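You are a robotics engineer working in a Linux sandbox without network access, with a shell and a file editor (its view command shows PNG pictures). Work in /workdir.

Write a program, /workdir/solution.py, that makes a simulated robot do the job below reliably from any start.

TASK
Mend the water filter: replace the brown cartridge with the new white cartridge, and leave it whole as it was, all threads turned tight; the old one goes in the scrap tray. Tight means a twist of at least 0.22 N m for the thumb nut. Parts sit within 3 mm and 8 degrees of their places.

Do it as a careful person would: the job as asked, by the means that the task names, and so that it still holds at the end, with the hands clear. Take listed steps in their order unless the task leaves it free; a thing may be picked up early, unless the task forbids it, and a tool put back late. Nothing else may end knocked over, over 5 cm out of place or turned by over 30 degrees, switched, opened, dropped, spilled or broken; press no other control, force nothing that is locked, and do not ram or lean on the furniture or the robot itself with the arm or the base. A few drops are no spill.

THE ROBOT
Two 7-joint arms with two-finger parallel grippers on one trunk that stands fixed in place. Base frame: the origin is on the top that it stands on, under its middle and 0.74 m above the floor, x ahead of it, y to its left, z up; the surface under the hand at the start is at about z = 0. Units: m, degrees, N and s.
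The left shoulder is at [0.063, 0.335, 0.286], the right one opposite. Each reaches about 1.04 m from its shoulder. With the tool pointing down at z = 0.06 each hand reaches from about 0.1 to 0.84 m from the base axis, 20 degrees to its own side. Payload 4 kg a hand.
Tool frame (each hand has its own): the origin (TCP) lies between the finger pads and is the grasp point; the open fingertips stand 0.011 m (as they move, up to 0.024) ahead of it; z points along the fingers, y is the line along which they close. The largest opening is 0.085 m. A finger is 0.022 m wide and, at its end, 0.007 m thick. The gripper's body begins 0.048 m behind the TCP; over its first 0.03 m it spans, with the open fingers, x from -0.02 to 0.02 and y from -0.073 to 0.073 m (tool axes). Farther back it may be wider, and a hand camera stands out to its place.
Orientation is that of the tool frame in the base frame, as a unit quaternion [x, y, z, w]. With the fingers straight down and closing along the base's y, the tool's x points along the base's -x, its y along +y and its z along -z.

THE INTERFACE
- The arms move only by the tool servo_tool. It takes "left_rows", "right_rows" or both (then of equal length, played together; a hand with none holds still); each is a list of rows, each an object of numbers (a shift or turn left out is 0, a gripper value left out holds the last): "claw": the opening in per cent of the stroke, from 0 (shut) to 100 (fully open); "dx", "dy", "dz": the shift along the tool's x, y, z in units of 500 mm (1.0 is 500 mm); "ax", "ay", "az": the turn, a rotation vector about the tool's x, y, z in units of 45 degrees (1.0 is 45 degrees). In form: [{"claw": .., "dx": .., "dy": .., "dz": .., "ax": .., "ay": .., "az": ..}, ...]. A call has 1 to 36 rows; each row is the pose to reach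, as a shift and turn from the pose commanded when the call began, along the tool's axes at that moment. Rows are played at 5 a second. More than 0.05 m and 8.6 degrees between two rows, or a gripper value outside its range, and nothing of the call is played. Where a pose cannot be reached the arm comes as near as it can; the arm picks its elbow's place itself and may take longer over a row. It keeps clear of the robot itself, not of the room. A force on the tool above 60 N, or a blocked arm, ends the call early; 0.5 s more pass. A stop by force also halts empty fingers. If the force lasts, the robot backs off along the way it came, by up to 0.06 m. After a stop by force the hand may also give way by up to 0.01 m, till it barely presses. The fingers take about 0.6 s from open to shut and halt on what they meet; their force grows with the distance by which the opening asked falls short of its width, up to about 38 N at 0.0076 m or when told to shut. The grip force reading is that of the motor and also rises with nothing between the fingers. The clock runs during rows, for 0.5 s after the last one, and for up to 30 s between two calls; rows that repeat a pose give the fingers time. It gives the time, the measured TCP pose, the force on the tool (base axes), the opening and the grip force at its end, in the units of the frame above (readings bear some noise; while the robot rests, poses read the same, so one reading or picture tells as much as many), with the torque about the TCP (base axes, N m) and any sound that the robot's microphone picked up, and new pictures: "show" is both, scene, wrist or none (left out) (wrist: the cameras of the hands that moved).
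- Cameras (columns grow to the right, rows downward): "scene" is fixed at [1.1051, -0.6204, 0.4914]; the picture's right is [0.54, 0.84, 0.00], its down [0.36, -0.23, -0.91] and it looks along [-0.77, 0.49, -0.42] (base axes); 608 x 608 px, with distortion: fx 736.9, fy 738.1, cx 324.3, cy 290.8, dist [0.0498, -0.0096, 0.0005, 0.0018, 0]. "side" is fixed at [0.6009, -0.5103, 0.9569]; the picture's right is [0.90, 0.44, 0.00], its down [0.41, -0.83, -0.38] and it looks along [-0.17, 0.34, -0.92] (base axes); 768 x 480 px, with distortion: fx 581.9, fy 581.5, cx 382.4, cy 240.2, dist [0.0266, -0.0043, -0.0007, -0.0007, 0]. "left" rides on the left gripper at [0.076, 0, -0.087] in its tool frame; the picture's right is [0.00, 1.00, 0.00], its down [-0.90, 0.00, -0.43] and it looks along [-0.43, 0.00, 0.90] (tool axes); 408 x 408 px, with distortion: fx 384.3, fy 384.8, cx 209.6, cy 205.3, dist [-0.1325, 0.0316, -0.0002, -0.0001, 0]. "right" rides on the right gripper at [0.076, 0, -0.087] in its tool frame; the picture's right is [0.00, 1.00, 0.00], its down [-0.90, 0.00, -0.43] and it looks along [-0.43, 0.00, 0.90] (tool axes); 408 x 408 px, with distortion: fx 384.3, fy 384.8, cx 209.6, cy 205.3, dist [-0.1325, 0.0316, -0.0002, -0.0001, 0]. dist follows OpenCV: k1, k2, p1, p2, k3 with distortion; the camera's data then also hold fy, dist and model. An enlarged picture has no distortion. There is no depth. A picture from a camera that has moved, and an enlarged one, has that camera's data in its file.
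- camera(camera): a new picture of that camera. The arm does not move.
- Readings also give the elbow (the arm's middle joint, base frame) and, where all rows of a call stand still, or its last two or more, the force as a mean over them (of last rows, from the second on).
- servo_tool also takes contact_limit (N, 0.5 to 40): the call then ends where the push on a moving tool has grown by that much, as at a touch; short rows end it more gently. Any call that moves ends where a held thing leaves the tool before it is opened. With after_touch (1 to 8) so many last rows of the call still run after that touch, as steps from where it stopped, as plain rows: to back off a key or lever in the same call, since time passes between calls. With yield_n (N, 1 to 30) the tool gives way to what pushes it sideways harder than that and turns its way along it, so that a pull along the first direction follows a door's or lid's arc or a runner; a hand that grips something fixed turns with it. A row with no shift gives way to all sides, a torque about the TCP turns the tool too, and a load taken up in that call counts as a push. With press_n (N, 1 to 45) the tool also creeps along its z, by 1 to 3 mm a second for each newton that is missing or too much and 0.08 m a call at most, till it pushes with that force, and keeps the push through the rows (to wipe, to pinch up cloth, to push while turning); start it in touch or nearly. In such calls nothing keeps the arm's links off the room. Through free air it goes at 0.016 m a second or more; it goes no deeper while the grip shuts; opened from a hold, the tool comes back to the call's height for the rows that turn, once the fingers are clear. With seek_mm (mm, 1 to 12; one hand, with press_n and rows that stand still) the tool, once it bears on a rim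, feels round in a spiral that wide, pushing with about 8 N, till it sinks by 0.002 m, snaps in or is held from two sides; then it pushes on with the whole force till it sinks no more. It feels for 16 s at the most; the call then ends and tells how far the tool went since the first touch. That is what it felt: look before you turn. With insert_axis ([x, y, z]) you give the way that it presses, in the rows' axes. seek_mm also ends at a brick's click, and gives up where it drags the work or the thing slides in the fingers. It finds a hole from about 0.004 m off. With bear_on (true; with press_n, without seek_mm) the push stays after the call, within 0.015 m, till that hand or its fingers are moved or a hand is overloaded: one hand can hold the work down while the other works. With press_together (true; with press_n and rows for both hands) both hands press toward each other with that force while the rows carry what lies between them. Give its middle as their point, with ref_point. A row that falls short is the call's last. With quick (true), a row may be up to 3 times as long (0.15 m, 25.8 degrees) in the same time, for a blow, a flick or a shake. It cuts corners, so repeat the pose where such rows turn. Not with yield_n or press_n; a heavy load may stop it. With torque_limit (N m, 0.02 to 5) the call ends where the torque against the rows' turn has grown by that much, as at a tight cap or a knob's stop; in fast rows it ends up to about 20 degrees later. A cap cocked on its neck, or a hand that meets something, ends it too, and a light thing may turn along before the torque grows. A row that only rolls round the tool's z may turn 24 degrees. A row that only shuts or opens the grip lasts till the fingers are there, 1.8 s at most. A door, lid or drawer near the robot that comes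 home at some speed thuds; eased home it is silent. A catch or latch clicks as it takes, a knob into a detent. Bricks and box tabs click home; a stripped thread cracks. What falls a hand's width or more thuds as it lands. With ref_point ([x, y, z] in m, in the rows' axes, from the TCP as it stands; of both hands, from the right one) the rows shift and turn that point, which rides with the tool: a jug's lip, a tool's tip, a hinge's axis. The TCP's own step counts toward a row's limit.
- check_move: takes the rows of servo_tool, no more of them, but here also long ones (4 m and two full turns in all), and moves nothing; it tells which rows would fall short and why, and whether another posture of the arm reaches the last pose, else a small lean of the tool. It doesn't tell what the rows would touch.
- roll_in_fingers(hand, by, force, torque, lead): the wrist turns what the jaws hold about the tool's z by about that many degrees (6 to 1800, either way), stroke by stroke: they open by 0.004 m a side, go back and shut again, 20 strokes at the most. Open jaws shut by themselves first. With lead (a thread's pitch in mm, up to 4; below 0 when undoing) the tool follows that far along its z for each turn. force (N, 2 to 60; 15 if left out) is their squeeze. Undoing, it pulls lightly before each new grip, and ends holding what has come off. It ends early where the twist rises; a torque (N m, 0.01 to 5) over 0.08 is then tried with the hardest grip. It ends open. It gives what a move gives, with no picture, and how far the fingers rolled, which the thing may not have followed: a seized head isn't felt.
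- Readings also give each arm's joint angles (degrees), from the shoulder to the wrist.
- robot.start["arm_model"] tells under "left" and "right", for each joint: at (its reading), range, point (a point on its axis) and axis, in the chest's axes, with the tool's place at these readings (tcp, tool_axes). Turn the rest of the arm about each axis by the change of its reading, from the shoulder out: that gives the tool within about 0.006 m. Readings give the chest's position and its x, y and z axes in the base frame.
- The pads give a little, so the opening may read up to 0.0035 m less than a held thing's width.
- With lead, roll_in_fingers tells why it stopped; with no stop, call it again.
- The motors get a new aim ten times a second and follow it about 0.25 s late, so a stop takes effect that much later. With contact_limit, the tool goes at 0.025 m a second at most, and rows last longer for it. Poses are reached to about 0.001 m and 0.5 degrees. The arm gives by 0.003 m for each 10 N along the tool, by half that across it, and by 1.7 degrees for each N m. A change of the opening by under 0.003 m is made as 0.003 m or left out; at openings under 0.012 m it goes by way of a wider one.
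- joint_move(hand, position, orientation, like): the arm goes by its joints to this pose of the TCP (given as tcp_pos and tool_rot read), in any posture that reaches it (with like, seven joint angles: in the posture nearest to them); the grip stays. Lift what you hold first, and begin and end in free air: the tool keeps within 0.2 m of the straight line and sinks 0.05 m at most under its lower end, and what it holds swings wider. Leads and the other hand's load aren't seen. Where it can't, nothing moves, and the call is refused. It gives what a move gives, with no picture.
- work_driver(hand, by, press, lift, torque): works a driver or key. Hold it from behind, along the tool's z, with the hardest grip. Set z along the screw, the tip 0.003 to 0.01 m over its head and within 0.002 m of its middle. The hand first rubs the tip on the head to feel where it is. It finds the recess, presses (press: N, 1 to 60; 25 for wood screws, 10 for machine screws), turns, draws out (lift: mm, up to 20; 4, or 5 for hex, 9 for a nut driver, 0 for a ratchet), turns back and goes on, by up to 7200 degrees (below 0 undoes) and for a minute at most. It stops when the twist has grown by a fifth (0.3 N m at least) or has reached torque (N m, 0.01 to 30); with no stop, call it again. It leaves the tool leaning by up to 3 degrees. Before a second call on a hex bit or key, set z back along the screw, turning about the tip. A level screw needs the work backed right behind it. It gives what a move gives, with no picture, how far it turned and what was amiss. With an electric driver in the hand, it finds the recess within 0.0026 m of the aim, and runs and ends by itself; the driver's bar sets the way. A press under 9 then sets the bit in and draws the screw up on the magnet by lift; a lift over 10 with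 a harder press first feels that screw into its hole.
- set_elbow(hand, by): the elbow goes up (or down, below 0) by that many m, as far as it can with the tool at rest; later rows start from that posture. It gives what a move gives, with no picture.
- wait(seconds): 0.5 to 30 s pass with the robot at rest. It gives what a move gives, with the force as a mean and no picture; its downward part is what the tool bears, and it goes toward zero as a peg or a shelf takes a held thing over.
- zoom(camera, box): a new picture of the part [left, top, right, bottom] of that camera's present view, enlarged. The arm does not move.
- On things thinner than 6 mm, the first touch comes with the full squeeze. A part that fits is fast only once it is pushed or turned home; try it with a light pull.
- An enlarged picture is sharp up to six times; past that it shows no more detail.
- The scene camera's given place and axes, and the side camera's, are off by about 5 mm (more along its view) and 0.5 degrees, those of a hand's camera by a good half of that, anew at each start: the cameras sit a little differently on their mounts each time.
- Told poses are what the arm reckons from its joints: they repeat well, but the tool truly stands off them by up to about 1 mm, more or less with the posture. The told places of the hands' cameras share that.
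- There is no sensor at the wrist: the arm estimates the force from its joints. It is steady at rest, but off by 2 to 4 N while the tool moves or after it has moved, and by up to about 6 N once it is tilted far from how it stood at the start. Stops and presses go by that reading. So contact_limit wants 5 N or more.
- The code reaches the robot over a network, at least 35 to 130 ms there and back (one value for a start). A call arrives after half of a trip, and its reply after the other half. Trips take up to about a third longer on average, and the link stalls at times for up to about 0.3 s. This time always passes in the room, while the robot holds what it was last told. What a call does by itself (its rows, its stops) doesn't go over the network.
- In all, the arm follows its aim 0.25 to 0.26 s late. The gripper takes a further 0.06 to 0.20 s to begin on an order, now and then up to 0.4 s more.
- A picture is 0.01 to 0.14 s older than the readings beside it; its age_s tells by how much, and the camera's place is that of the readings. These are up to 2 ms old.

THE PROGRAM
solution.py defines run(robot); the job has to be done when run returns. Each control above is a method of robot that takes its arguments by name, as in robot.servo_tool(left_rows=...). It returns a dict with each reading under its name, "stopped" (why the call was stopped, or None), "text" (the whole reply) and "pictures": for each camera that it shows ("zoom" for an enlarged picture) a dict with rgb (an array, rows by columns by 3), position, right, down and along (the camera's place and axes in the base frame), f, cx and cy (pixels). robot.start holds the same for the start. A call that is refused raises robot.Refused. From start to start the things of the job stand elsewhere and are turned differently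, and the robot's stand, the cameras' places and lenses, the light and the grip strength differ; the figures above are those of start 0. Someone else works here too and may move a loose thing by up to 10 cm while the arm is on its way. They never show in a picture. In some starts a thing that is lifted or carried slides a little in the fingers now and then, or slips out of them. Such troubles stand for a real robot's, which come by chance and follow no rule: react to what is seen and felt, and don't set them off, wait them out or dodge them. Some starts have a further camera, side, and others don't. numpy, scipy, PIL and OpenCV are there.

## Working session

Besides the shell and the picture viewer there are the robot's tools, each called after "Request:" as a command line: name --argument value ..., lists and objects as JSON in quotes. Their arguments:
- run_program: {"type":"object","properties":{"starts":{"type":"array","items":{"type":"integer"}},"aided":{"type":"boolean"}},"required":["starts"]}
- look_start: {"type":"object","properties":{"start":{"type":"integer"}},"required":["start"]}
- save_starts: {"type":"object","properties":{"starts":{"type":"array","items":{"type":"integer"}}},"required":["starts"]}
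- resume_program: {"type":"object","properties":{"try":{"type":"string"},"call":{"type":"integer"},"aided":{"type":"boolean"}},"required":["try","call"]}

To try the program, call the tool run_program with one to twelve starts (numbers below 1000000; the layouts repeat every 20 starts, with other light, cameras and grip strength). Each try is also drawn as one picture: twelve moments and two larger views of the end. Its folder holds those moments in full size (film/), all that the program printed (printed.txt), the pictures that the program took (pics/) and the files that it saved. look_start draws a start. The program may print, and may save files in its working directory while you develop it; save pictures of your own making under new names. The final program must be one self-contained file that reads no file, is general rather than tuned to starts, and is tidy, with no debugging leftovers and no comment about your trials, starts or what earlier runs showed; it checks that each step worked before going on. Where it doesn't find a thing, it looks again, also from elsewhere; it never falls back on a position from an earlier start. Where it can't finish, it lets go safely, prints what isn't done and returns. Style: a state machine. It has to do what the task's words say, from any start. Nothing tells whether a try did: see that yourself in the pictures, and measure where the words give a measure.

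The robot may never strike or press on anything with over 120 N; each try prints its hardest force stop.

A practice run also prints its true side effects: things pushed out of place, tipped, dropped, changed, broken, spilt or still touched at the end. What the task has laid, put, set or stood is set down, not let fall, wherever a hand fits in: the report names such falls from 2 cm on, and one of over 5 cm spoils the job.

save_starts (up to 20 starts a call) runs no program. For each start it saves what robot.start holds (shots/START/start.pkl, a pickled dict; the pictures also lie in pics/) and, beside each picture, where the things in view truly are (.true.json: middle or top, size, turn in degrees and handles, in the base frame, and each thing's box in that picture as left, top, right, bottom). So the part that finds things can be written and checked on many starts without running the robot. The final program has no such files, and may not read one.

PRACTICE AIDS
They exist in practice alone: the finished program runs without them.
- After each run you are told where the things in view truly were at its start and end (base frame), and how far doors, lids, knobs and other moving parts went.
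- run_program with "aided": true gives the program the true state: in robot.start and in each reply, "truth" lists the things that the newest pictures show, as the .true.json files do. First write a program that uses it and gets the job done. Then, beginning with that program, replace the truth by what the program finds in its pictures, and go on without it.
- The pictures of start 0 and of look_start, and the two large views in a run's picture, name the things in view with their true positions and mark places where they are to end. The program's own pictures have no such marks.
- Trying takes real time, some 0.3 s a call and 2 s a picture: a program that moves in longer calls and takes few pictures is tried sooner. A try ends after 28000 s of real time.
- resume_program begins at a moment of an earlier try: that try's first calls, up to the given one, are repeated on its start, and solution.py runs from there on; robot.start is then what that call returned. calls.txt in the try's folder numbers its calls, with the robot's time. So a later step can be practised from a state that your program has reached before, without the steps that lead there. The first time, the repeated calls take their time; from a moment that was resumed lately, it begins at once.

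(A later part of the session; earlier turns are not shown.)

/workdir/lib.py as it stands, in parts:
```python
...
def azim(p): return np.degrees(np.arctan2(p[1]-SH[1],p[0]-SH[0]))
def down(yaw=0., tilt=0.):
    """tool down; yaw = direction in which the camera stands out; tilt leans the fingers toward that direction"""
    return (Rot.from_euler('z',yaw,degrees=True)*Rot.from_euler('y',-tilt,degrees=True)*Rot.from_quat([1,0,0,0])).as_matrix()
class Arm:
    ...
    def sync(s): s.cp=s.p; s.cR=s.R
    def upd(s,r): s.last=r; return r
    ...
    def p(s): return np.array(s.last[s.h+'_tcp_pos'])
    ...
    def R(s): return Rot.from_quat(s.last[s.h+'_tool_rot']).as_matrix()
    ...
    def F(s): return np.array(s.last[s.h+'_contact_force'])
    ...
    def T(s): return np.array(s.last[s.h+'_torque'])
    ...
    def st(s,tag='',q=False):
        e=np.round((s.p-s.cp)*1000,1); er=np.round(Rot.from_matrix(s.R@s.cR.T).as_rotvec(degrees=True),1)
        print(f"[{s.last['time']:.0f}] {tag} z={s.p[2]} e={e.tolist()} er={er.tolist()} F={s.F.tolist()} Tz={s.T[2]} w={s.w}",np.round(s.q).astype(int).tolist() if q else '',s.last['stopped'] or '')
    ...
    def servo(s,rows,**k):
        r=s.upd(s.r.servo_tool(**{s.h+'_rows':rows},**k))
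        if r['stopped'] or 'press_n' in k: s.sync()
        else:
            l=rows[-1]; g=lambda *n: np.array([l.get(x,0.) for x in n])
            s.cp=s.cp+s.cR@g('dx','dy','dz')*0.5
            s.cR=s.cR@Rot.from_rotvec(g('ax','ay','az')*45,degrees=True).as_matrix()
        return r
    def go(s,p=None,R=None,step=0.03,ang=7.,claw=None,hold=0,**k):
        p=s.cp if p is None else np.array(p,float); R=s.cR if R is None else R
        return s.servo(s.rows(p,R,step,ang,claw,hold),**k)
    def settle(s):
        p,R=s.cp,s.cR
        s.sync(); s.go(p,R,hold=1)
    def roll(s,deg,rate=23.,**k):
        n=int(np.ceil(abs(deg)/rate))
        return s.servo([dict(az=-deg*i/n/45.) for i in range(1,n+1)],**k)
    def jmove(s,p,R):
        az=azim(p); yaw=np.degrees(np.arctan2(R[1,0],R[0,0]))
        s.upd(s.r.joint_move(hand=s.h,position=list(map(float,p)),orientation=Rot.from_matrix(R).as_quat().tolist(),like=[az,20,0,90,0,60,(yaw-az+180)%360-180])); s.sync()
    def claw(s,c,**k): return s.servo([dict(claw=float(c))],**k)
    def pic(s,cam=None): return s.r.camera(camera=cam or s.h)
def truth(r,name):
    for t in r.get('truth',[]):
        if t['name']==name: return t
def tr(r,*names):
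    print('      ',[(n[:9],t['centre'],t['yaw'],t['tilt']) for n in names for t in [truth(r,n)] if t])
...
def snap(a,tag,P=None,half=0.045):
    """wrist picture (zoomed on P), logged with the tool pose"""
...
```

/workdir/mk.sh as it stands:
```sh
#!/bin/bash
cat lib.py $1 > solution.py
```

View /workdir/pics/m.png

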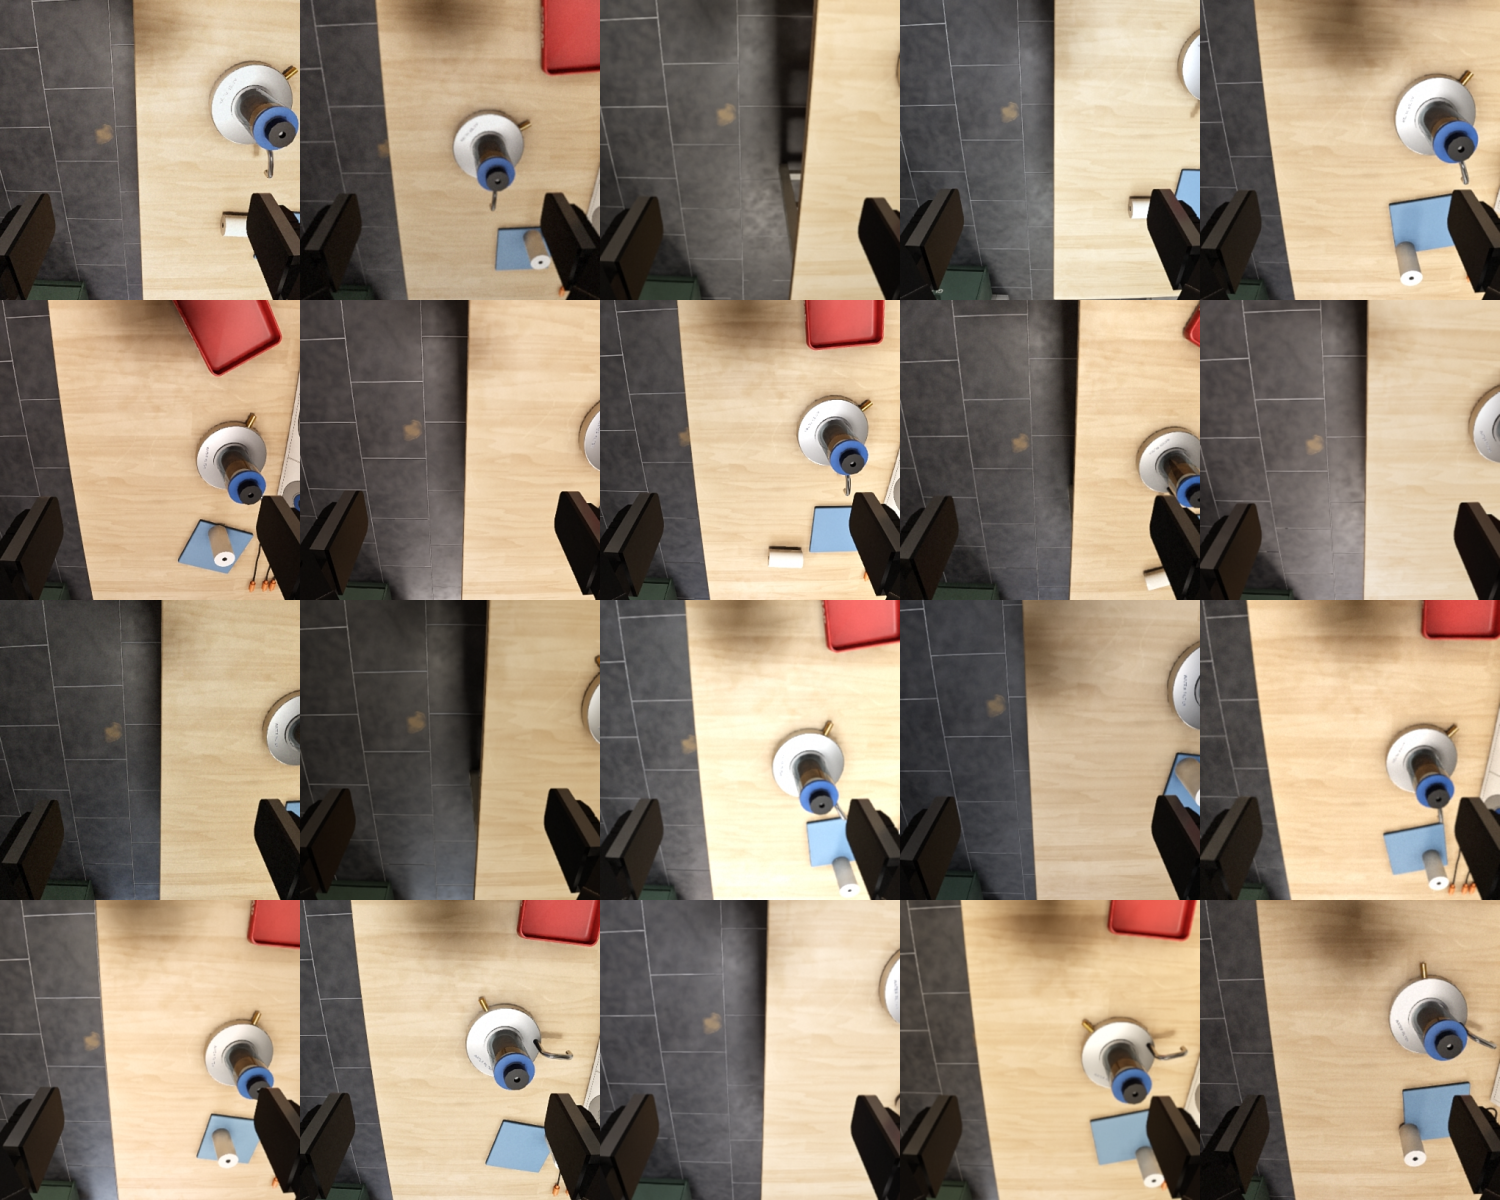

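```bash
cd /workdir; df -h . | tail -1; cat > e5.py <<'E'
def extra(r): return {k:v for k,v in r.items() if not k.startswith(('left','right','chest','pict','truth','text','time'))}
def run(robot):
    l=Arm(robot,'left'); a=Arm(robot)
    l.go(l.p+[0,0,0.06]); l.go([0.45,0.3,0.42],step=0.045)
    a.last=l.last
    c=np.array(truth(robot.start,'thumb nut')['centre'])*[1,1,0]
    az=azim(c); Z=np.array([0,0,1.])
    a.jmove(c+0.27*Z,down(az)); a.st('over',1); snap(a,'cap',c+0.085*Z,0.075)
    r=robot.check_move(right_rows=[dict(dx=0.2),dict(dx=1.2)]); print(r)
    r=robot.check_move(right_rows=[dict(dx=0.1)]); print(r)
    a.go(c+0.19*Z,down(az),hold=1); a.st('over',1); snap(a,'cap',c+0.085*Z,0.07)
    q0=list(a.q); p=a.p
    for d in (115,-115,0):
        a.upd(robot.joint_move(hand='right',position=p.tolist(),orientation=Rot.from_matrix(down(az+d)).as_quat().tolist(),like=q0[:6]+[q0[6]+d])); a.sync(); a.st('jm',1); snap(a,'cap',c+0.085*Z,0.07)
    a.go(c+0.143*Z,step=0.01,claw=55); a.settle(); a.roll(-60); a.st('at',1)
    a.claw(0); a.st('grip')
    for j in range(5): a.servo([dict(az=-1.5/45.)]*3); a.st('  undo')
    a.roll(112.5); a.st('turned',1)
    for i in range(2):
        a.claw(55); a.roll(-120); a.st('back',1); a.claw(0); a.st('grip'); a.roll(120); a.st('turned',1)
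    tr(a.pic(),'thumb nut','filter base')
    for i in range(2):
        a.roll(-120,torque_limit=0.15); a.st('in'); a.claw(55); a.roll(120); a.claw(0)
    a.roll(-80,rate=10,torque_limit=0.15); a.st('in'); tr(a.pic(),'thumb nut','filter base')
    a.roll(-60,rate=3,torque_limit=0.12); a.st('slow'); tr(a.pic(),'thumb nut','filter base')
    for j in range(8):
        a.servo([dict(az=1.5/45.)]*3); a.st('  tight'); 
        if j%2: tr(a.pic(),'thumb nut','filter base')
        if a.T[2]>0.55: break
    a.claw(55); a.st('open')
    r=a.upd(robot.roll_in_fingers(hand='right',by=-60,force=38,lead=-1.25,torque=0.6)); print(extra(r)); tr(a.pic(),'thumb nut','filter base')
    r=a.upd(robot.roll_in_fingers(hand='right',by=180,force=30,lead=1.25,torque=0.3)); print(extra(r),r['time']); tr(a.pic(),'thumb nut','filter base')
E
./mk.sh e5.py
```

```text
/dev/vda        252G  1.6G   80G   2% /
```

Request:
run_program --starts '[2]' --aided true

```text
start 2: the program ran to its end; ended at 116 s after 62 calls; force stops 0; side effects: none; picture: runs/007_start2/film.png
truly, at the start (base frame, m): filter base middle [0.428, -0.262, 0.065], turned 1.0 degrees; white cartridge middle [0.676, -0.173, 0.048], turned 83.0 degrees; sealing collar middle [0.432, -0.268, 0.105], turned 1.0 degrees; filter housing middle [0.432, -0.268, 0.07], turned 1.0 degrees; thumb nut middle [0.432, -0.268, 0.127], turned 1.0 degrees; brown cartridge middle [0.432, -0.268, 0.06], turned 1.0 degrees; scrap top [0.189, -0.187, 0.004], turned 27.0 degrees; filter leaflet middle [0.355, 0.061, 0.133], turned 0.0 degrees; small blue board middle [0.689, -0.133, 0.005], turned -2.0 degrees; drip hose middle [0.73, -0.025, 0.003]; drip hose middle [0.73, 0.028, 0.003]; hose connector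 middle [0.824, -0.008, 0.007], turned 89.0 degrees; hose connector middle [0.824, 0.011, 0.007], turned -89.0 degrees; hose connector middle [0.824, -0.042, 0.007], turned -89.0 degrees; hose connector middle [0.824, 0.045, 0.007], turned 89.0 degrees; teal shorts middle [0.424, 0.272, 0.031], its own corners (two of the hem, then the upper outer ends) [[0.391, 0.219, 0.001], [0.491, 0.18, 0.001], [0.493, 0.356, 0.001], [0.362, 0.299, 0.002]], the middle of its top edge [0.339, 0.357, 0.001], 20% lying open
truly, at the end (base frame, m): filter base middle [0.428, -0.262, 0.065], turned 1.0 degrees; white cartridge middle [0.676, -0.173, 0.048], turned 83.0 degrees; sealing collar middle [0.432, -0.268, 0.105], turned 1.0 degrees; filter housing middle [0.432, -0.268, 0.07], turned 1.0 degrees; thumb nut middle [0.432, -0.268, 0.127], turned -1.0 degrees; brown cartridge middle [0.432, -0.268, 0.06], turned 1.0 degrees; scrap top [0.189, -0.187, 0.004], turned 27.0 degrees; scrap tray middle [0.189, -0.187, 0.015], turned 27.0 degrees; small blue board middle [0.689, -0.133, 0.005], turned -2.0 degrees; filter leaflet middle [0.355, 0.061, 0.133], turned 0.0 degrees; teal shorts middle [0.424, 0.272, 0.031], its own corners (two of the hem, then the upper outer ends) [[0.391, 0.219, 0.001], [0.491, 0.18, 0.001], [0.493, 0.356, 0.001], [0.362, 0.299, 0.002]], the middle of its top edge [0.339, 0.357, 0.001], 20% lying open; drip hose middle [0.73, -0.025, 0.003]; drip hose middle [0.73, 0.028, 0.003]
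 -53, 112, 32, 51, 27] 
       [('thumb nut', [0.432, -0.268, 0.128], -1.0, 0), ('filter ba', [0.428, -0.262, 0.065], 1.0, 0)]
[67] in z=0.1432 e=[0.7, 0.4, 0.2] er=[0.3, -0.3, -0.3] F=[2.3, -1.8, -0.1] Tz=0.01 w=0.0333  
[73] in z=0.1428 e=[0.2, 0.8, -0.2] er=[0.5, -0.1, 0.0] F=[1.9, 1.1, -0.4] Tz=0.06 w=0.0333  
[80] in z=0.1435 e=[-0.1, 0.7, 0.5] er=[0.1, 0.3, -0.2] F=[1.6, 1.8, 0.2] Tz=0.04 w=0.0333  
       [('thumb nut', [0.432, -0.268, 0.127], 38.0, 0), ('filter ba', [0.428, -0.262, 0.065], 1.0, 0)]
[84] slow z=0.1431 e=[0.0, 0.0, 0.0] er=[0.0, 0.0, 0.0] F=[0.9, -0.9, 0.9] Tz=-0.16 w=0.0333  stopped in row 12 (right hand): the torque grew by the amount asked; the commanded pose is now the measured one
       [('thumb nut', [0.432, -0.268, 0.127], 7.0, 0), ('filter ba', [0.428, -0.262, 0.065], 1.0, 0)]
[85]   tight z=0.143 e=[0.0, -0.1, -0.1] er=[0.1, -0.1, 0.5] F=[2.3, -1.8, 0.0] Tz=0.07 w=0.0333  
[86]   tight z=0.143 e=[0.0, -0.1, -0.1] er=[0.1, -0.1, 0.5] F=[2.1, -1.5, 1.5] Tz=-0.03 w=0.0333  
       [('thumb nut', [0.432, -0.268, 0.127], 4.0, 0), ('filter ba', [0.428, -0.262, 0.065], 1.0, 0)]
[87]   tight z=0.143 e=[0.0, -0.1, -0.1] er=[0.1, -0.1, 0.4] F=[0.1, -1.4, 0.5] Tz=0.18 w=0.0333  
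[88]   tight z=0.1429 e=[0.0, -0.1, -0.2] er=[0.1, -0.1, 0.7] F=[0.3, -1.6, -0.8] Tz=0.32 w=0.0333  
       [('thumb nut', [0.432, -0.268, 0.127], 1.0, 0), ('filter ba', [0.428, -0.262, 0.065], 1.0, 0)]
[90]   tight z=0.1429 e=[0.0, -0.1, -0.2] er=[0.1, -0.1, 0.7] F=[4.0, -1.3, -0.1] Tz=0.04 w=0.0333  
[91]   tight z=0.1428 e=[0.0, -0.1, -0.3] er=[0.1, -0.1, 0.5] F=[2.2, -1.4, -0.6] Tz=0.35 w=0.0333  
       [('thumb nut', [0.432, -0.268, 0.127], -2.0, 0), ('filter ba', [0.428, -0.262, 0.065], 1.0, 0)]
[92]   tight z=0.1427 e=[0.0, 0.0, -0.4] er=[0.0, 0.0, 0.9] F=[-0.6, -0.8, 3.9] Tz=0.14 w=0.0333  
[93]   tight z=0.1427 e=[0.0, -0.1, -0.4] er=[0.1, -0.0, 0.6] F=[1.1, -0.3, 1.0] Tz=0.27 w=0.0333  
       [('thumb nut', [0.432, -0.268, 0.127], -5.0, 0), ('filter ba', [0.428, -0.262, 0.065], 1.0, 0)]
[94] open z=0.1431 e=[0.0, -0.4, 0.0] er=[0.0, 0.0, 0.3] F=[0.6, 0.8, -0.4] Tz=-0.02 w=0.0472  
{'stopped': None, 'fingers rolled': -60.0, 'strokes': 1}
       [('thumb nut', [0.432, -0.268, 0.127], 54.0, 0), ('filter ba', [0.428, -0.262, 0.065], 1.0, 0)]
{'stopped': 'the twist at the wrist rose to the torque asked for', 'fingers rolled': 41.0, 'strokes': 2} 115.4
       [('thumb nut', [0.432, -0.268, 0.127], -1.0, 0), ('filter ba', [0.428, -0.262, 0.065], 1.0, 0)]
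```

```bash
cd /workdir; d=$(ls -d runs/* | tail -1); cat $d/printed.txt | sed 's/, /,/g' | cut -c1-420| head -n -14
```

```text
[12] over z=0.2699 e=[0.0,0.0,0.0] er=[0.0,0.0,0.0] F=[0.6,-0.9,0.5] Tz=-0.04 w=0.0851 [1,12,-10,100,2,68,-2] 
{'stopped': None,'text': 'right hand would fall short: row 2 (row 2: joint 4 at its end (1 is at the shoulder); short by 0.302 m and 0.0 degrees; no clear posture reaches the last pose from here)','right hand would fall short': 'row 2 (row 2: joint 4 at its end (1 is at the shoulder); short by 0.302 m and 0.0 degrees; no clear posture reaches the last pose from here)','truth': [{'name': 'filter base','centre': [0.428
{'stopped': None,'text': 'every row is in reach','every row is in reach': '','truth': [{'name': 'filter base','centre': [0.428,-0.262,0.065],'size': [0.16,0.142,0.129],'yaw': 1.0,'tilt': 0,'foot_top_z': [0.0,0.129]},{'name': 'white cartridge','centre': [0.676,-0.173,0.048],'size': [0.04,0.04,0.076],'yaw': 83.0,'tilt': 0,'foot_top_z': [0.01,0.086]},{'name': 'sealing collar','centre': [0.432,-0.268,0.105],'size': [0.03
[14] over z=0.1899 e=[-1.1,0.1,-0.1] er=[-0.0,0.1,0.1] F=[0.2,-0.5,0.6] Tz=0.01 w=0.0851 [2,18,-9,109,4,53,-4] 
[20] jm z=0.1898 e=[0.0,0.0,0.0] er=[0.0,0.0,0.0] F=[0.5,-1.9,-0.3] Tz=0.01 w=0.0851 [1,18,-11,110,4,53,110] 
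[33] jm z=0.19 e=[0.0,0.0,0.0] er=[0.0,0.0,0.0] F=[0.9,-2.0,-0.4] Tz=-0.04 w=0.0851 [2,18,-10,110,4,53,-119] 
[39] jm z=0.1899 e=[0.0,0.0,0.0] er=[0.0,0.0,0.0] F=[0.5,-0.4,0.5] Tz=-0.04 w=0.0851 [1,18,-10,109,4,53,-4] 
[43] at z=0.1437 e=[0.2,0.9,0.7] er=[0.2,0.2,-0.2] F=[0.2,-0.3,0.8] Tz=0.05 w=0.0472 [36,24,36,114,-19,47,-40] 
[45] grip z=0.1436 e=[0.6,0.7,0.6] er=[0.3,-0.1,0.0] F=[0.7,1.3,-0.4] Tz=0.17 w=0.0336  
[46]   undo z=0.1436 e=[0.6,0.6,0.6] er=[0.4,-0.1,-0.1] F=[0.3,2.6,2.2] Tz=-0.26 w=0.0336  
[47]   undo z=0.1436 e=[0.6,0.6,0.6] er=[0.5,-0.1,-0.0] F=[2.8,-0.1,-0.2] Tz=0.12 w=0.0336  
[48]   undo z=0.1436 e=[0.7,0.6,0.6] er=[0.4,-0.1,0.1] F=[1.5,-0.6,-0.1] Tz=0.02 w=0.0336  
[50]   undo z=0.1436 e=[0.6,0.6,0.6] er=[0.4,-0.2,0.1] F=[1.3,-0.9,0.2] Tz=-0.1 w=0.0336  
[51]   undo z=0.1436 e=[0.6,0.6,0.6] er=[0.4,-0.2,0.2] F=[1.3,1.2,0.9] Tz=-0.01 w=0.0336  
[53] turned z=0.144 e=[0.3,1.0,1.0] er=[0.4,-0.2,-0.0] F=[-0.9,1.3,2.8] Tz=0.03 w=0.0336 [-28,32,-53,112,32,51,28] 
[56] back z=0.1434 e=[-0.2,0.8,0.4] er=[0.4,0.2,-0.1] F=[1.2,0.1,0.3] Tz=0.06 w=0.0464 [36,24,36,114,-20,47,-40] 
[57] grip z=0.1436 e=[0.5,0.5,0.6] er=[0.3,0.1,0.0] F=[1.3,-1.5,1.1] Tz=0.01 w=0.0336  
[59] turned z=0.1441 e=[0.2,0.9,1.1] er=[0.3,-0.1,-0.1] F=[0.7,1.8,4.5] Tz=-0.03 w=0.0336 [-28,32,-52,112,32,52,28] 
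[62] back z=0.1431 e=[-0.5,1.3,0.1] er=[0.5,0.1,0.0] F=[0.7,-0.2,0.8] Tz=0.03 w=0.0472 [36,24,36,115,-20,47,-40] 
[63] grip z=0.1433 e=[0.6,0.2,0.3] er=[0.5,0.0,0.0] F=[1.0,1.2,1.2] Tz=0.04 w=0.0333  
[65] turned z=0.1437 e=[0.2,0.8,0.7] er=[0.3,-0.2,-0.0] F=[2.3,1.4,-1.1] Tz=-0.01 w=0.0333 [-28,32,-53,112,32,51,27] 
       [('thumb nut',[0.432,-0.268,0.128],-1.0,0),('filter ba',[0.428,-0.262,0.065],1.0,0)]
[67] in z=0.1432 e=[0.7,0.4,0.2] er=[0.3,-0.3,-0.3] F=[2.3,-1.8,-0.1] Tz=0.01 w=0.0333  
[73] in z=0.1428 e=[0.2,0.8,-0.2] er=[0.5,-0.1,0.0] F=[1.9,1.1,-0.4] Tz=0.06 w=0.0333  
[80] in z=0.1435 e=[-0.1,0.7,0.5] er=[0.1,0.3,-0.2] F=[1.6,1.8,0.2] Tz=0.04 w=0.0333  
       [('thumb nut',[0.432,-0.268,0.127],38.0,0),('filter ba',[0.428,-0.262,0.065],1.0,0)]
[84] slow z=0.1431 e=[0.0,0.0,0.0] er=[0.0,0.0,0.0] F=[0.9,-0.9,0.9] Tz=-0.16 w=0.0333  stopped in row 12 (right hand): the torque grew by the amount asked; the commanded pose is now the measured one
       [('thumb nut',[0.432,-0.268,0.127],7.0,0),('filter ba',[0.428,-0.262,0.065],1.0,0)]
[85]   tight z=0.143 e=[0.0,-0.1,-0.1] er=[0.1,-0.1,0.5] F=[2.3,-1.8,0.0] Tz=0.07 w=0.0333  
[86]   tight z=0.143 e=[0.0,-0.1,-0.1] er=[0.1,-0.1,0.5] F=[2.1,-1.5,1.5] Tz=-0.03 w=0.0333  
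       [('thumb nut',[0.432,-0.268,0.127],4.0,0),('filter ba',[0.428,-0.262,0.065],1.0,0)]
```

```bash
cd /workdir; grep -n "" runs/007_start2/calls.txt | sed -n '38,48p' | cut -d: -f2 | tr '\n' ';'; cat > e6.py <<'E'
def run(robot):
    a=Arm(robot)
    y0=np.degrees(np.arctan2(a.R[1,0],a.R[0,0]))
    for j in range(16):
        T=[]
        for k in range(5): a.upd(robot.wait(seconds=1.5)); T.append(a.T[2])
        T2=[a.servo([dict(dz=0.)]*6)['right_torque'][2] for k in range(2)]
        r=a.last; 
        if j%2==0: r=a.pic()
        print(round(np.degrees(np.arctan2(a.R[1,0],a.R[0,0]))-y0,1),np.round(T,2),round(np.mean(T),2),T2,[truth(r,n)['yaw'] for n in ('thumb nut','filter base')] if j%2==0 else '',a.last.get('sound'),[k for k in a.last if not k.startswith(('left','right','chest','pict','truth','text','time','stop'))])
        a.servo([dict(az=2/45.),dict(az=4/45.)])
E
./mk.sh e6.py
```

```text
38 73.4 s servo_tool;39 74.4 s servo_tool;40 76.4 s servo_tool;41 77.9 s servo_tool;42 80.1 s servo_tool;43 80.2 s camera;44 83.5 s servo_tool;45 83.6 s camera;46 84.8 s servo_tool;47 86.0 s servo_tool;48 86.1 s camera;
```

Request:
resume_program --try "runs/007_start2" --call 45 --aided true

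```text
start 2: the program ran to its end; ended at 327 s after 136 calls; force stops 0; side effects: wf knob is still touched; picture: runs/008_start2/film.png
truly, at the start (base frame, m): filter base middle [0.428, -0.262, 0.065], turned 1.0 degrees; white cartridge middle [0.676, -0.173, 0.048], turned 83.0 degrees; sealing collar middle [0.432, -0.268, 0.105], turned 1.0 degrees; filter housing middle [0.432, -0.268, 0.07], turned 1.0 degrees; thumb nut middle [0.432, -0.268, 0.127], turned 1.0 degrees; brown cartridge middle [0.432, -0.268, 0.06], turned 1.0 degrees; scrap top [0.189, -0.187, 0.004], turned 27.0 degrees; filter leaflet middle [0.355, 0.061, 0.133], turned 0.0 degrees; small blue board middle [0.689, -0.133, 0.005], turned -2.0 degrees; drip hose middle [0.73, -0.025, 0.003]; drip hose middle [0.73, 0.028, 0.003]; hose connector middle [0.824, -0.008, 0.007], turned 89.0 degrees; hose connector middle [0.824, 0.011, 0.007], turned -89.0 degrees; hose connector middle [0.824, -0.042, 0.007], turned -89.0 degrees; hose connector middle [0.824, 0.045, 0.007], turned 89.0 degrees; teal shorts middle [0.424, 0.272, 0.031], its own corners (two of the hem, then the upper outer ends) [[0.391, 0.219, 0.001], [0.491, 0.18, 0.001], [0.493, 0.356, 0.001], [0.362, 0.299, 0.002]], the middle of its top edge [0.339, 0.357, 0.001], 20% lying open
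truly, at the end (base frame, m): filter base middle [0.433, -0.262, 0.065], turned -44.0 degrees; white cartridge middle [0.676, -0.173, 0.048], turned 83.0 degrees; sealing collar middle [0.431, -0.269, 0.105], turned -44.0 degrees; filter housing middle [0.431, -0.269, 0.07], turned -44.0 degrees; thumb nut middle [0.431, -0.269, 0.127], turned -59.0 degrees; brown cartridge middle [0.431, -0.269, 0.06], turned -44.0 degrees; scrap top [0.189, -0.187, 0.004], turned 27.0 degrees; scrap tray middle [0.189, -0.187, 0.015], turned 27.0 degrees; small blue board middle [0.689, -0.133, 0.005], turned -2.0 degrees; filter leaflet middle [0.355, 0.061, 0.133], turned 0.0 degrees; teal shorts middle [0.424, 0.272, 0.031], its own corners (two of the hem, then the upper outer ends) [[0.391, 0.219, 0.001], [0.491, 0.18, 0.001], [0.493, 0.356, 0.001], [0.362, 0.299, 0.002]], the middle of its top edge [0.339, 0.357, 0.001], 20% lying open; drip hose middle [0.73, -0.025, 0.003]; drip hose middle [0.73, 0.028, 0.003]
0.4 [ 0.02  0.23  0.08 -0.05 -0.01] 0.05 [0.21, 0.08] [6.0, 1.0] None []
-3.6 [-0.05  0.07 -0.2   0.18  0.1 ] 0.02 [-0.1, -0.08]  None []
-7.6 [ 0.16 -0.22  0.35 -0.11 -0.07] 0.02 [0.08, -0.02] [-3.0, -1.0] None []
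-11.5 [ 0.03  0.06 -0.02  0.05  0.  ] 0.02 [0.15, -0.03]  None []
-15.9 [0.03 0.   0.13 0.03 0.08] 0.05 [-0.18, -0.03] [-12.0, -7.0] None []
-19.6 [ 0.07 -0.19 -0.11 -0.1  -0.09] -0.08 [-0.09, -0.1]  None []
-23.5 [ 0.02  0.03 -0.09 -0.03  0.14] 0.01 [0.03, 0.07] [-20.0, -11.0] None []
-27.7 [-0.02  0.06  0.11 -0.01  0.12] 0.05 [-0.11, 0.08]  None []
-31.8 [ 0.02  0.12 -0.11 -0.17 -0.1 ] -0.05 [0.12, -0.09] [-28.0, -17.0] None []
-35.6 [ 0.02  0.02 -0.01  0.04 -0.03] 0.01 [0.0, 0.03]  None []
-39.5 [-0.1  -0.12  0.22  0.03 -0.13] -0.02 [0.03, 0.03] [-35.0, -23.0] None []
-43.9 [-0.01  0.13 -0.11 -0.11  0.21] 0.02 [-0.05, 0.09]  None []
-47.8 [ 0.13 -0.11  0.01  0.16  0.09] 0.06 [-0.17, -0.11] [-44.0, -30.0] None []
-51.9 [-0.06  0.1   0.05 -0.01 -0.09] -0.0 [-0.07, -0.22]  None []
-55.7 [ 0.12  0.   -0.04  0.18 -0.19] 0.01 [-0.09, 0.09] [-52.0, -38.0] None []
-59.7 [-0.03 -0.16 -0.06  0.09  0.11] -0.01 [-0.16, -0.09]  None []
```

```bash
cd /workdir; cat > e6.py <<'E'
def run(robot):
    a=Arm(robot)
    def rel(tag):
        r=a.pic(); n,b=[truth(r,n)['yaw'] for n in ('thumb nut','filter base')]; print(tag,'rel',n-b,'base',b,'t',r['time'],a.T[2],(a.last['stopped'] or '')[-70:],a.last.get('fingers rolled'))
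    for t,rate in ((0.15,2),(0.22,2),(0.3,2),(0.4,2),(0.3,5),(0.3,10),(0.2,23)):
        a.roll(-70,rate=rate,torque_limit=t); rel(f'own {t} {rate}')
        a.roll(35,rate=10)
    for t in (0.15,0.22,0.3,0.4,0.5):
        a.upd(robot.roll_in_fingers(hand='right',by=120,force=30,lead=1.25,torque=t)); a.sync(); rel(f'rif {t}')
        a.claw(0); a.roll(35,rate=10)
    print(a.last['text'][-200:])
E
./mk.sh e6.py
```

```text
(no output)
```

Request:
resume_program --try "runs/007_start2" --call 43 --aided true

```text
start 2: the program crashed; ended at 85 s after 2 calls; force stops 0; side effects: wf knob is still touched; picture: runs/009_start2/film.png
truly, at the start (base frame, m): filter base middle [0.428, -0.262, 0.065], turned 1.0 degrees; white cartridge middle [0.676, -0.173, 0.048], turned 83.0 degrees; sealing collar middle [0.432, -0.268, 0.105], turned 1.0 degrees; filter housing middle [0.432, -0.268, 0.07], turned 1.0 degrees; thumb nut middle [0.432, -0.268, 0.127], turned 1.0 degrees; brown cartridge middle [0.432, -0.268, 0.06], turned 1.0 degrees; scrap top [0.189, -0.187, 0.004], turned 27.0 degrees; filter leaflet middle [0.355, 0.061, 0.133], turned 0.0 degrees; small blue board middle [0.689, -0.133, 0.005], turned -2.0 degrees; drip hose middle [0.73, -0.025, 0.003]; drip hose middle [0.73, 0.028, 0.003]; hose connector middle [0.824, -0.008, 0.007], turned 89.0 degrees; hose connector middle [0.824, 0.011, 0.007], turned -89.0 degrees; hose connector middle [0.824, -0.042, 0.007], turned -89.0 degrees; hose connector middle [0.824, 0.045, 0.007], turned 89.0 degrees; teal shorts middle [0.424, 0.272, 0.031], its own corners (two of the hem, then the upper outer ends) [[0.391, 0.219, 0.001], [0.491, 0.18, 0.001], [0.493, 0.356, 0.001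], [0.362, 0.299, 0.002]], the middle of its top edge [0.339, 0.357, 0.001], 20% lying open
truly, at the end (base frame, m): filter base middle [0.428, -0.262, 0.065], turned 1.0 degrees; white cartridge middle [0.676, -0.173, 0.048], turned 83.0 degrees; sealing collar middle [0.432, -0.268, 0.105], turned 1.0 degrees; filter housing middle [0.432, -0.268, 0.07], turned 1.0 degrees; thumb nut middle [0.432, -0.268, 0.127], turned 6.0 degrees; brown cartridge middle [0.432, -0.268, 0.06], turned 1.0 degrees; scrap top [0.189, -0.187, 0.004], turned 27.0 degrees; scrap tray middle [0.189, -0.187, 0.015], turned 27.0 degrees; small blue board middle [0.689, -0.133, 0.005], turned -2.0 degrees; filter leaflet middle [0.355, 0.061, 0.133], turned 0.0 degrees; teal shorts middle [0.424, 0.272, 0.031], its own corners (two of the hem, then the upper outer ends) [[0.391, 0.219, 0.001], [0.491, 0.18, 0.001], [0.493, 0.356, 0.001], [0.362, 0.299, 0.002]], the middle of its top edge [0.339, 0.357, 0.001], 20% lying open; drip hose middle [0.73, -0.025, 0.003]; drip hose middle [0.73, 0.028, 0.003]
Traceback (most recent call last):
  File "solution.py", line 87, in run
    a.roll(-70,rate=rate,torque_limit=t); rel(f'own {t} {rate}')
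                                          ~~~^^^^^^^^^^^^^^^^^^^
  File "solution.py", line 85, in rel
    r=a.pic(); n,b=[truth(r,n)['yaw'] for n in ('thumb nut','filter base')]; print(tag,'rel',n-b,'base',b,'t',r['time'],a.T[2],(a.last['stopped'] or '')[-70:],a.last.get('fingers rolled'))
                                                                                                              ~^^^^^^^^
KeyError: 'time'
```

```bash
cd /workdir; sed -i "s/r\['time'\],a.T/a.last['time'],a.T/" e6.py; ./mk.sh e6.py
```

```text
(no output)
```

Request:
resume_program --try "runs/007_start2" --call 43 --aided true

```text
start 2: the program ran to its end; ended at 197 s after 41 calls; force stops 0; side effects: wf knob is still touched; picture: runs/010_start2/film.png
truly, at the start (base frame, m): filter base middle [0.428, -0.262, 0.065], turned 1.0 degrees; white cartridge middle [0.676, -0.173, 0.048], turned 83.0 degrees; sealing collar middle [0.432, -0.268, 0.105], turned 1.0 degrees; filter housing middle [0.432, -0.268, 0.07], turned 1.0 degrees; thumb nut middle [0.432, -0.268, 0.127], turned 1.0 degrees; brown cartridge middle [0.432, -0.268, 0.06], turned 1.0 degrees; scrap top [0.189, -0.187, 0.004], turned 27.0 degrees; filter leaflet middle [0.355, 0.061, 0.133], turned 0.0 degrees; small blue board middle [0.689, -0.133, 0.005], turned -2.0 degrees; drip hose middle [0.73, -0.025, 0.003]; drip hose middle [0.73, 0.028, 0.003]; hose connector middle [0.824, -0.008, 0.007], turned 89.0 degrees; hose connector middle [0.824, 0.011, 0.007], turned -89.0 degrees; hose connector middle [0.824, -0.042, 0.007], turned -89.0 degrees; hose connector middle [0.824, 0.045, 0.007], turned 89.0 degrees; teal shorts middle [0.424, 0.272, 0.031], its own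 corners (two of the hem, then the upper outer ends) [[0.391, 0.219, 0.001], [0.491, 0.18, 0.001], [0.493, 0.356, 0.001], [0.362, 0.299, 0.002]], the middle of its top edge [0.339, 0.357, 0.001], 20% lying open
truly, at the end (base frame, m): filter base middle [0.426, -0.263, 0.065], turned 11.0 degrees; white cartridge middle [0.676, -0.173, 0.048], turned 83.0 degrees; sealing collar middle [0.431, -0.268, 0.105], turned 11.0 degrees; filter housing middle [0.431, -0.268, 0.07], turned 11.0 degrees; thumb nut middle [0.431, -0.268, 0.127], turned 32.0 degrees; brown cartridge middle [0.431, -0.268, 0.06], turned 11.0 degrees; scrap top [0.189, -0.187, 0.004], turned 27.0 degrees; scrap tray middle [0.189, -0.187, 0.015], turned 27.0 degrees; small blue board middle [0.689, -0.133, 0.005], turned -2.0 degrees; filter leaflet middle [0.355, 0.061, 0.133], turned 0.0 degrees; teal shorts middle [0.424, 0.272, 0.031], its own corners (two of the hem, then the upper outer ends) [[0.391, 0.219, 0.001], [0.491, 0.18, 0.001], [0.493, 0.356, 0.001], [0.362, 0.299, 0.002]], the middle of its top edge [0.339, 0.357, 0.001], 20% lying open; drip hose middle [0.73, -0.025, 0.003]; drip hose middle [0.73, 0.028, 0.003]
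own 0.15 2 rel 5.0 base 1.0 t 85.1 0.07 e grew by the amount asked; the commanded pose is now the measured one None
own 0.22 2 rel -1.0 base 1.0 t 92.2 -0.09 e grew by the amount asked; the commanded pose is now the measured one None
own 0.3 2 rel -9.0 base 1.0 t 100.1 -0.3 e grew by the amount asked; the commanded pose is now the measured one None
own 0.4 2 rel -5.0 base 1.0 t 107.1 -0.13 e grew by the amount asked; the commanded pose is now the measured one None
own 0.3 5 rel -5.0 base 1.0 t 110.9 -0.26 e grew by the amount asked; the commanded pose is now the measured one None
own 0.3 10 rel -5.0 base 1.0 t 114.0 -0.12 e grew by the amount asked; the commanded pose is now the measured one None
own 0.2 23 rel 0.0 base 1.0 t 116.7 -0.1 e grew by the amount asked; the commanded pose is now the measured one None
rif 0.15 rel -5.0 base 1.0 t 131.2 -0.02 the twist at the wrist rose to the torque asked for 38.0
rif 0.22 rel -11.0 base 1.0 t 147.2 -0.02 the twist at the wrist rose to the torque asked for 37.0
rif 0.3 rel -5.0 base 1.0 t 162.4 0.08 the twist at the wrist rose to the torque asked for 21.0
rif 0.4 rel -12.0 base 1.0 t 178.7 0.06 the twist at the wrist rose to the torque asked for 31.0
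rif 0.5 rel -14.0 base 11.0 t 194.2 -0.03 the twist at the wrist rose to the torque asked for 11.0
_elbow: [0.226, -0.3711, 0.6701]
right joints allow a turn about the tool's z of: [310.0, -180.0]
chest position: [-0.0001, 0.0, 0.2858]
chest axes: [[1.0, 0.0, 0.0], [0.0, 1.0, 0.0], [0.0, 0.0, 1.0]]
```

```bash
cd /workdir; cat > e6.py <<'E'
def run(robot):
    a=Arm(robot)
    def rel(tag):
        r=a.pic(); n,b=[truth(r,n)['yaw'] for n in ('thumb nut','filter base')]; print(tag,'rel',n-b,'base',b,'t',a.last['time'],a.T[2],a.F[2],round(np.degrees(np.arctan2(a.R[1,0],a.R[0,0]))),(a.last['stopped'] or '')[-70:],[(k,v) for k,v in a.last.items() if not k.startswith(('left','right','chest','pict','truth','text','time','stop'))])
    a.roll(-30,rate=10); rel('pre')
    a.servo([dict(dz=0.)]*8,press_n=35); rel('press')
    for j in range(16):
        a.servo([dict(az=2/45.),dict(az=4/45.)]); rel('step')
E
./mk.sh e6.py
```

```text
(no output)
```

Request:
resume_program --try "runs/007_start2" --call 43 --aided true

```text
start 2: the program ran to its end; ended at 101 s after 36 calls; force stops 0; side effects: wf housing is still touched; wf knob is still touched; picture: runs/011_start2/film.png
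truly, at the start (base frame, m): filter base middle [0.428, -0.262, 0.065], turned 1.0 degrees; white cartridge middle [0.676, -0.173, 0.048], turned 83.0 degrees; sealing collar middle [0.432, -0.268, 0.105], turned 1.0 degrees; filter housing middle [0.432, -0.268, 0.07], turned 1.0 degrees; thumb nut middle [0.432, -0.268, 0.127], turned 1.0 degrees; brown cartridge middle [0.432, -0.268, 0.06], turned 1.0 degrees; scrap top [0.189, -0.187, 0.004], turned 27.0 degrees; filter leaflet middle [0.355, 0.061, 0.133], turned 0.0 degrees; small blue board middle [0.689, -0.133, 0.005], turned -2.0 degrees; drip hose middle [0.73, -0.025, 0.003]; drip hose middle [0.73, 0.028, 0.003]; hose connector middle [0.824, -0.008, 0.007], turned 89.0 degrees; hose connector middle [0.824, 0.011, 0.007], turned -89.0 degrees; hose connector middle [0.824, -0.042, 0.007], turned -89.0 degrees; hose connector middle [0.824, 0.045, 0.007], turned 89.0 degrees; teal shorts middle [0.424, 0.272, 0.031], its own corners (two of the hem, then the upper outer ends) [[0.391, 0.219, 0.001], [0.491, 0.18, 0.001], [0.493, 0.356, 0.001], [0.362, 0.299, 0.002]], the middle of its top edge [0.339, 0.357, 0.001], 20% lying open
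truly, at the end (base frame, m): filter base middle [0.428, -0.262, 0.065], turned 1.0 degrees; white cartridge middle [0.676, -0.173, 0.048], turned 83.0 degrees; sealing collar middle [0.432, -0.268, 0.105], turned 1.0 degrees; filter housing middle [0.432, -0.268, 0.07], turned 1.0 degrees; thumb nut middle [0.432, -0.268, 0.127], turned -14.0 degrees; brown cartridge middle [0.432, -0.268, 0.06], turned 1.0 degrees; scrap top [0.189, -0.187, 0.004], turned 27.0 degrees; scrap tray middle [0.189, -0.187, 0.015], turned 27.0 degrees; small blue board middle [0.689, -0.133, 0.005], turned -2.0 degrees; filter leaflet middle [0.355, 0.061, 0.133], turned 0.0 degrees; teal shorts middle [0.424, 0.272, 0.031], its own corners (two of the hem, then the upper outer ends) [[0.391, 0.219, 0.001], [0.491, 0.18, 0.001], [0.493, 0.356, 0.001], [0.362, 0.299, 0.002]], the middle of its top edge [0.339, 0.357, 0.001], 20% lying open; drip hose middle [0.73, -0.025, 0.003]; drip hose middle [0.73, 0.028, 0.003]
pre rel 7.0 base 1.0 t 81.4 0.14 -0.4 -40  []
press rel 6.0 base 1.0 t 83.7 0.12 35.4 -40  []
step rel 3.0 base 1.0 t 84.8 0.64 35.2 -44  []
step rel 0.0 base 1.0 t 85.9 0.69 35.1 -47  []
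step rel -4.0 base 1.0 t 87.0 0.68 35.6 -51  []
step rel -8.0 base 1.0 t 88.0 0.65 33.8 -56  []
step rel -11.0 base 1.0 t 89.1 0.75 33.9 -59  []
step rel -13.0 base 1.0 t 90.2 0.77 33.3 -63  []
step rel -14.0 base 1.0 t 91.3 0.63 34.2 -68  []
step rel -14.0 base 1.0 t 92.4 0.59 33.7 -72  []
step rel -14.0 base 1.0 t 93.5 0.65 33.6 -76  []
step rel -14.0 base 1.0 t 94.6 0.45 32.5 -80  []
step rel -14.0 base 1.0 t 95.7 0.5 33.2 -84  []
step rel -14.0 base 1.0 t 96.8 0.68 34.2 -87  []
step rel -15.0 base 1.0 t 97.9 0.97 33.7 -91  []
step rel -15.0 base 1.0 t 99.0 0.69 33.6 -96  []
step rel -15.0 base 1.0 t 100.0 0.78 33.5 -100  []
step rel -15.0 base 1.0 t 101.1 0.72 33.5 -104  []
```

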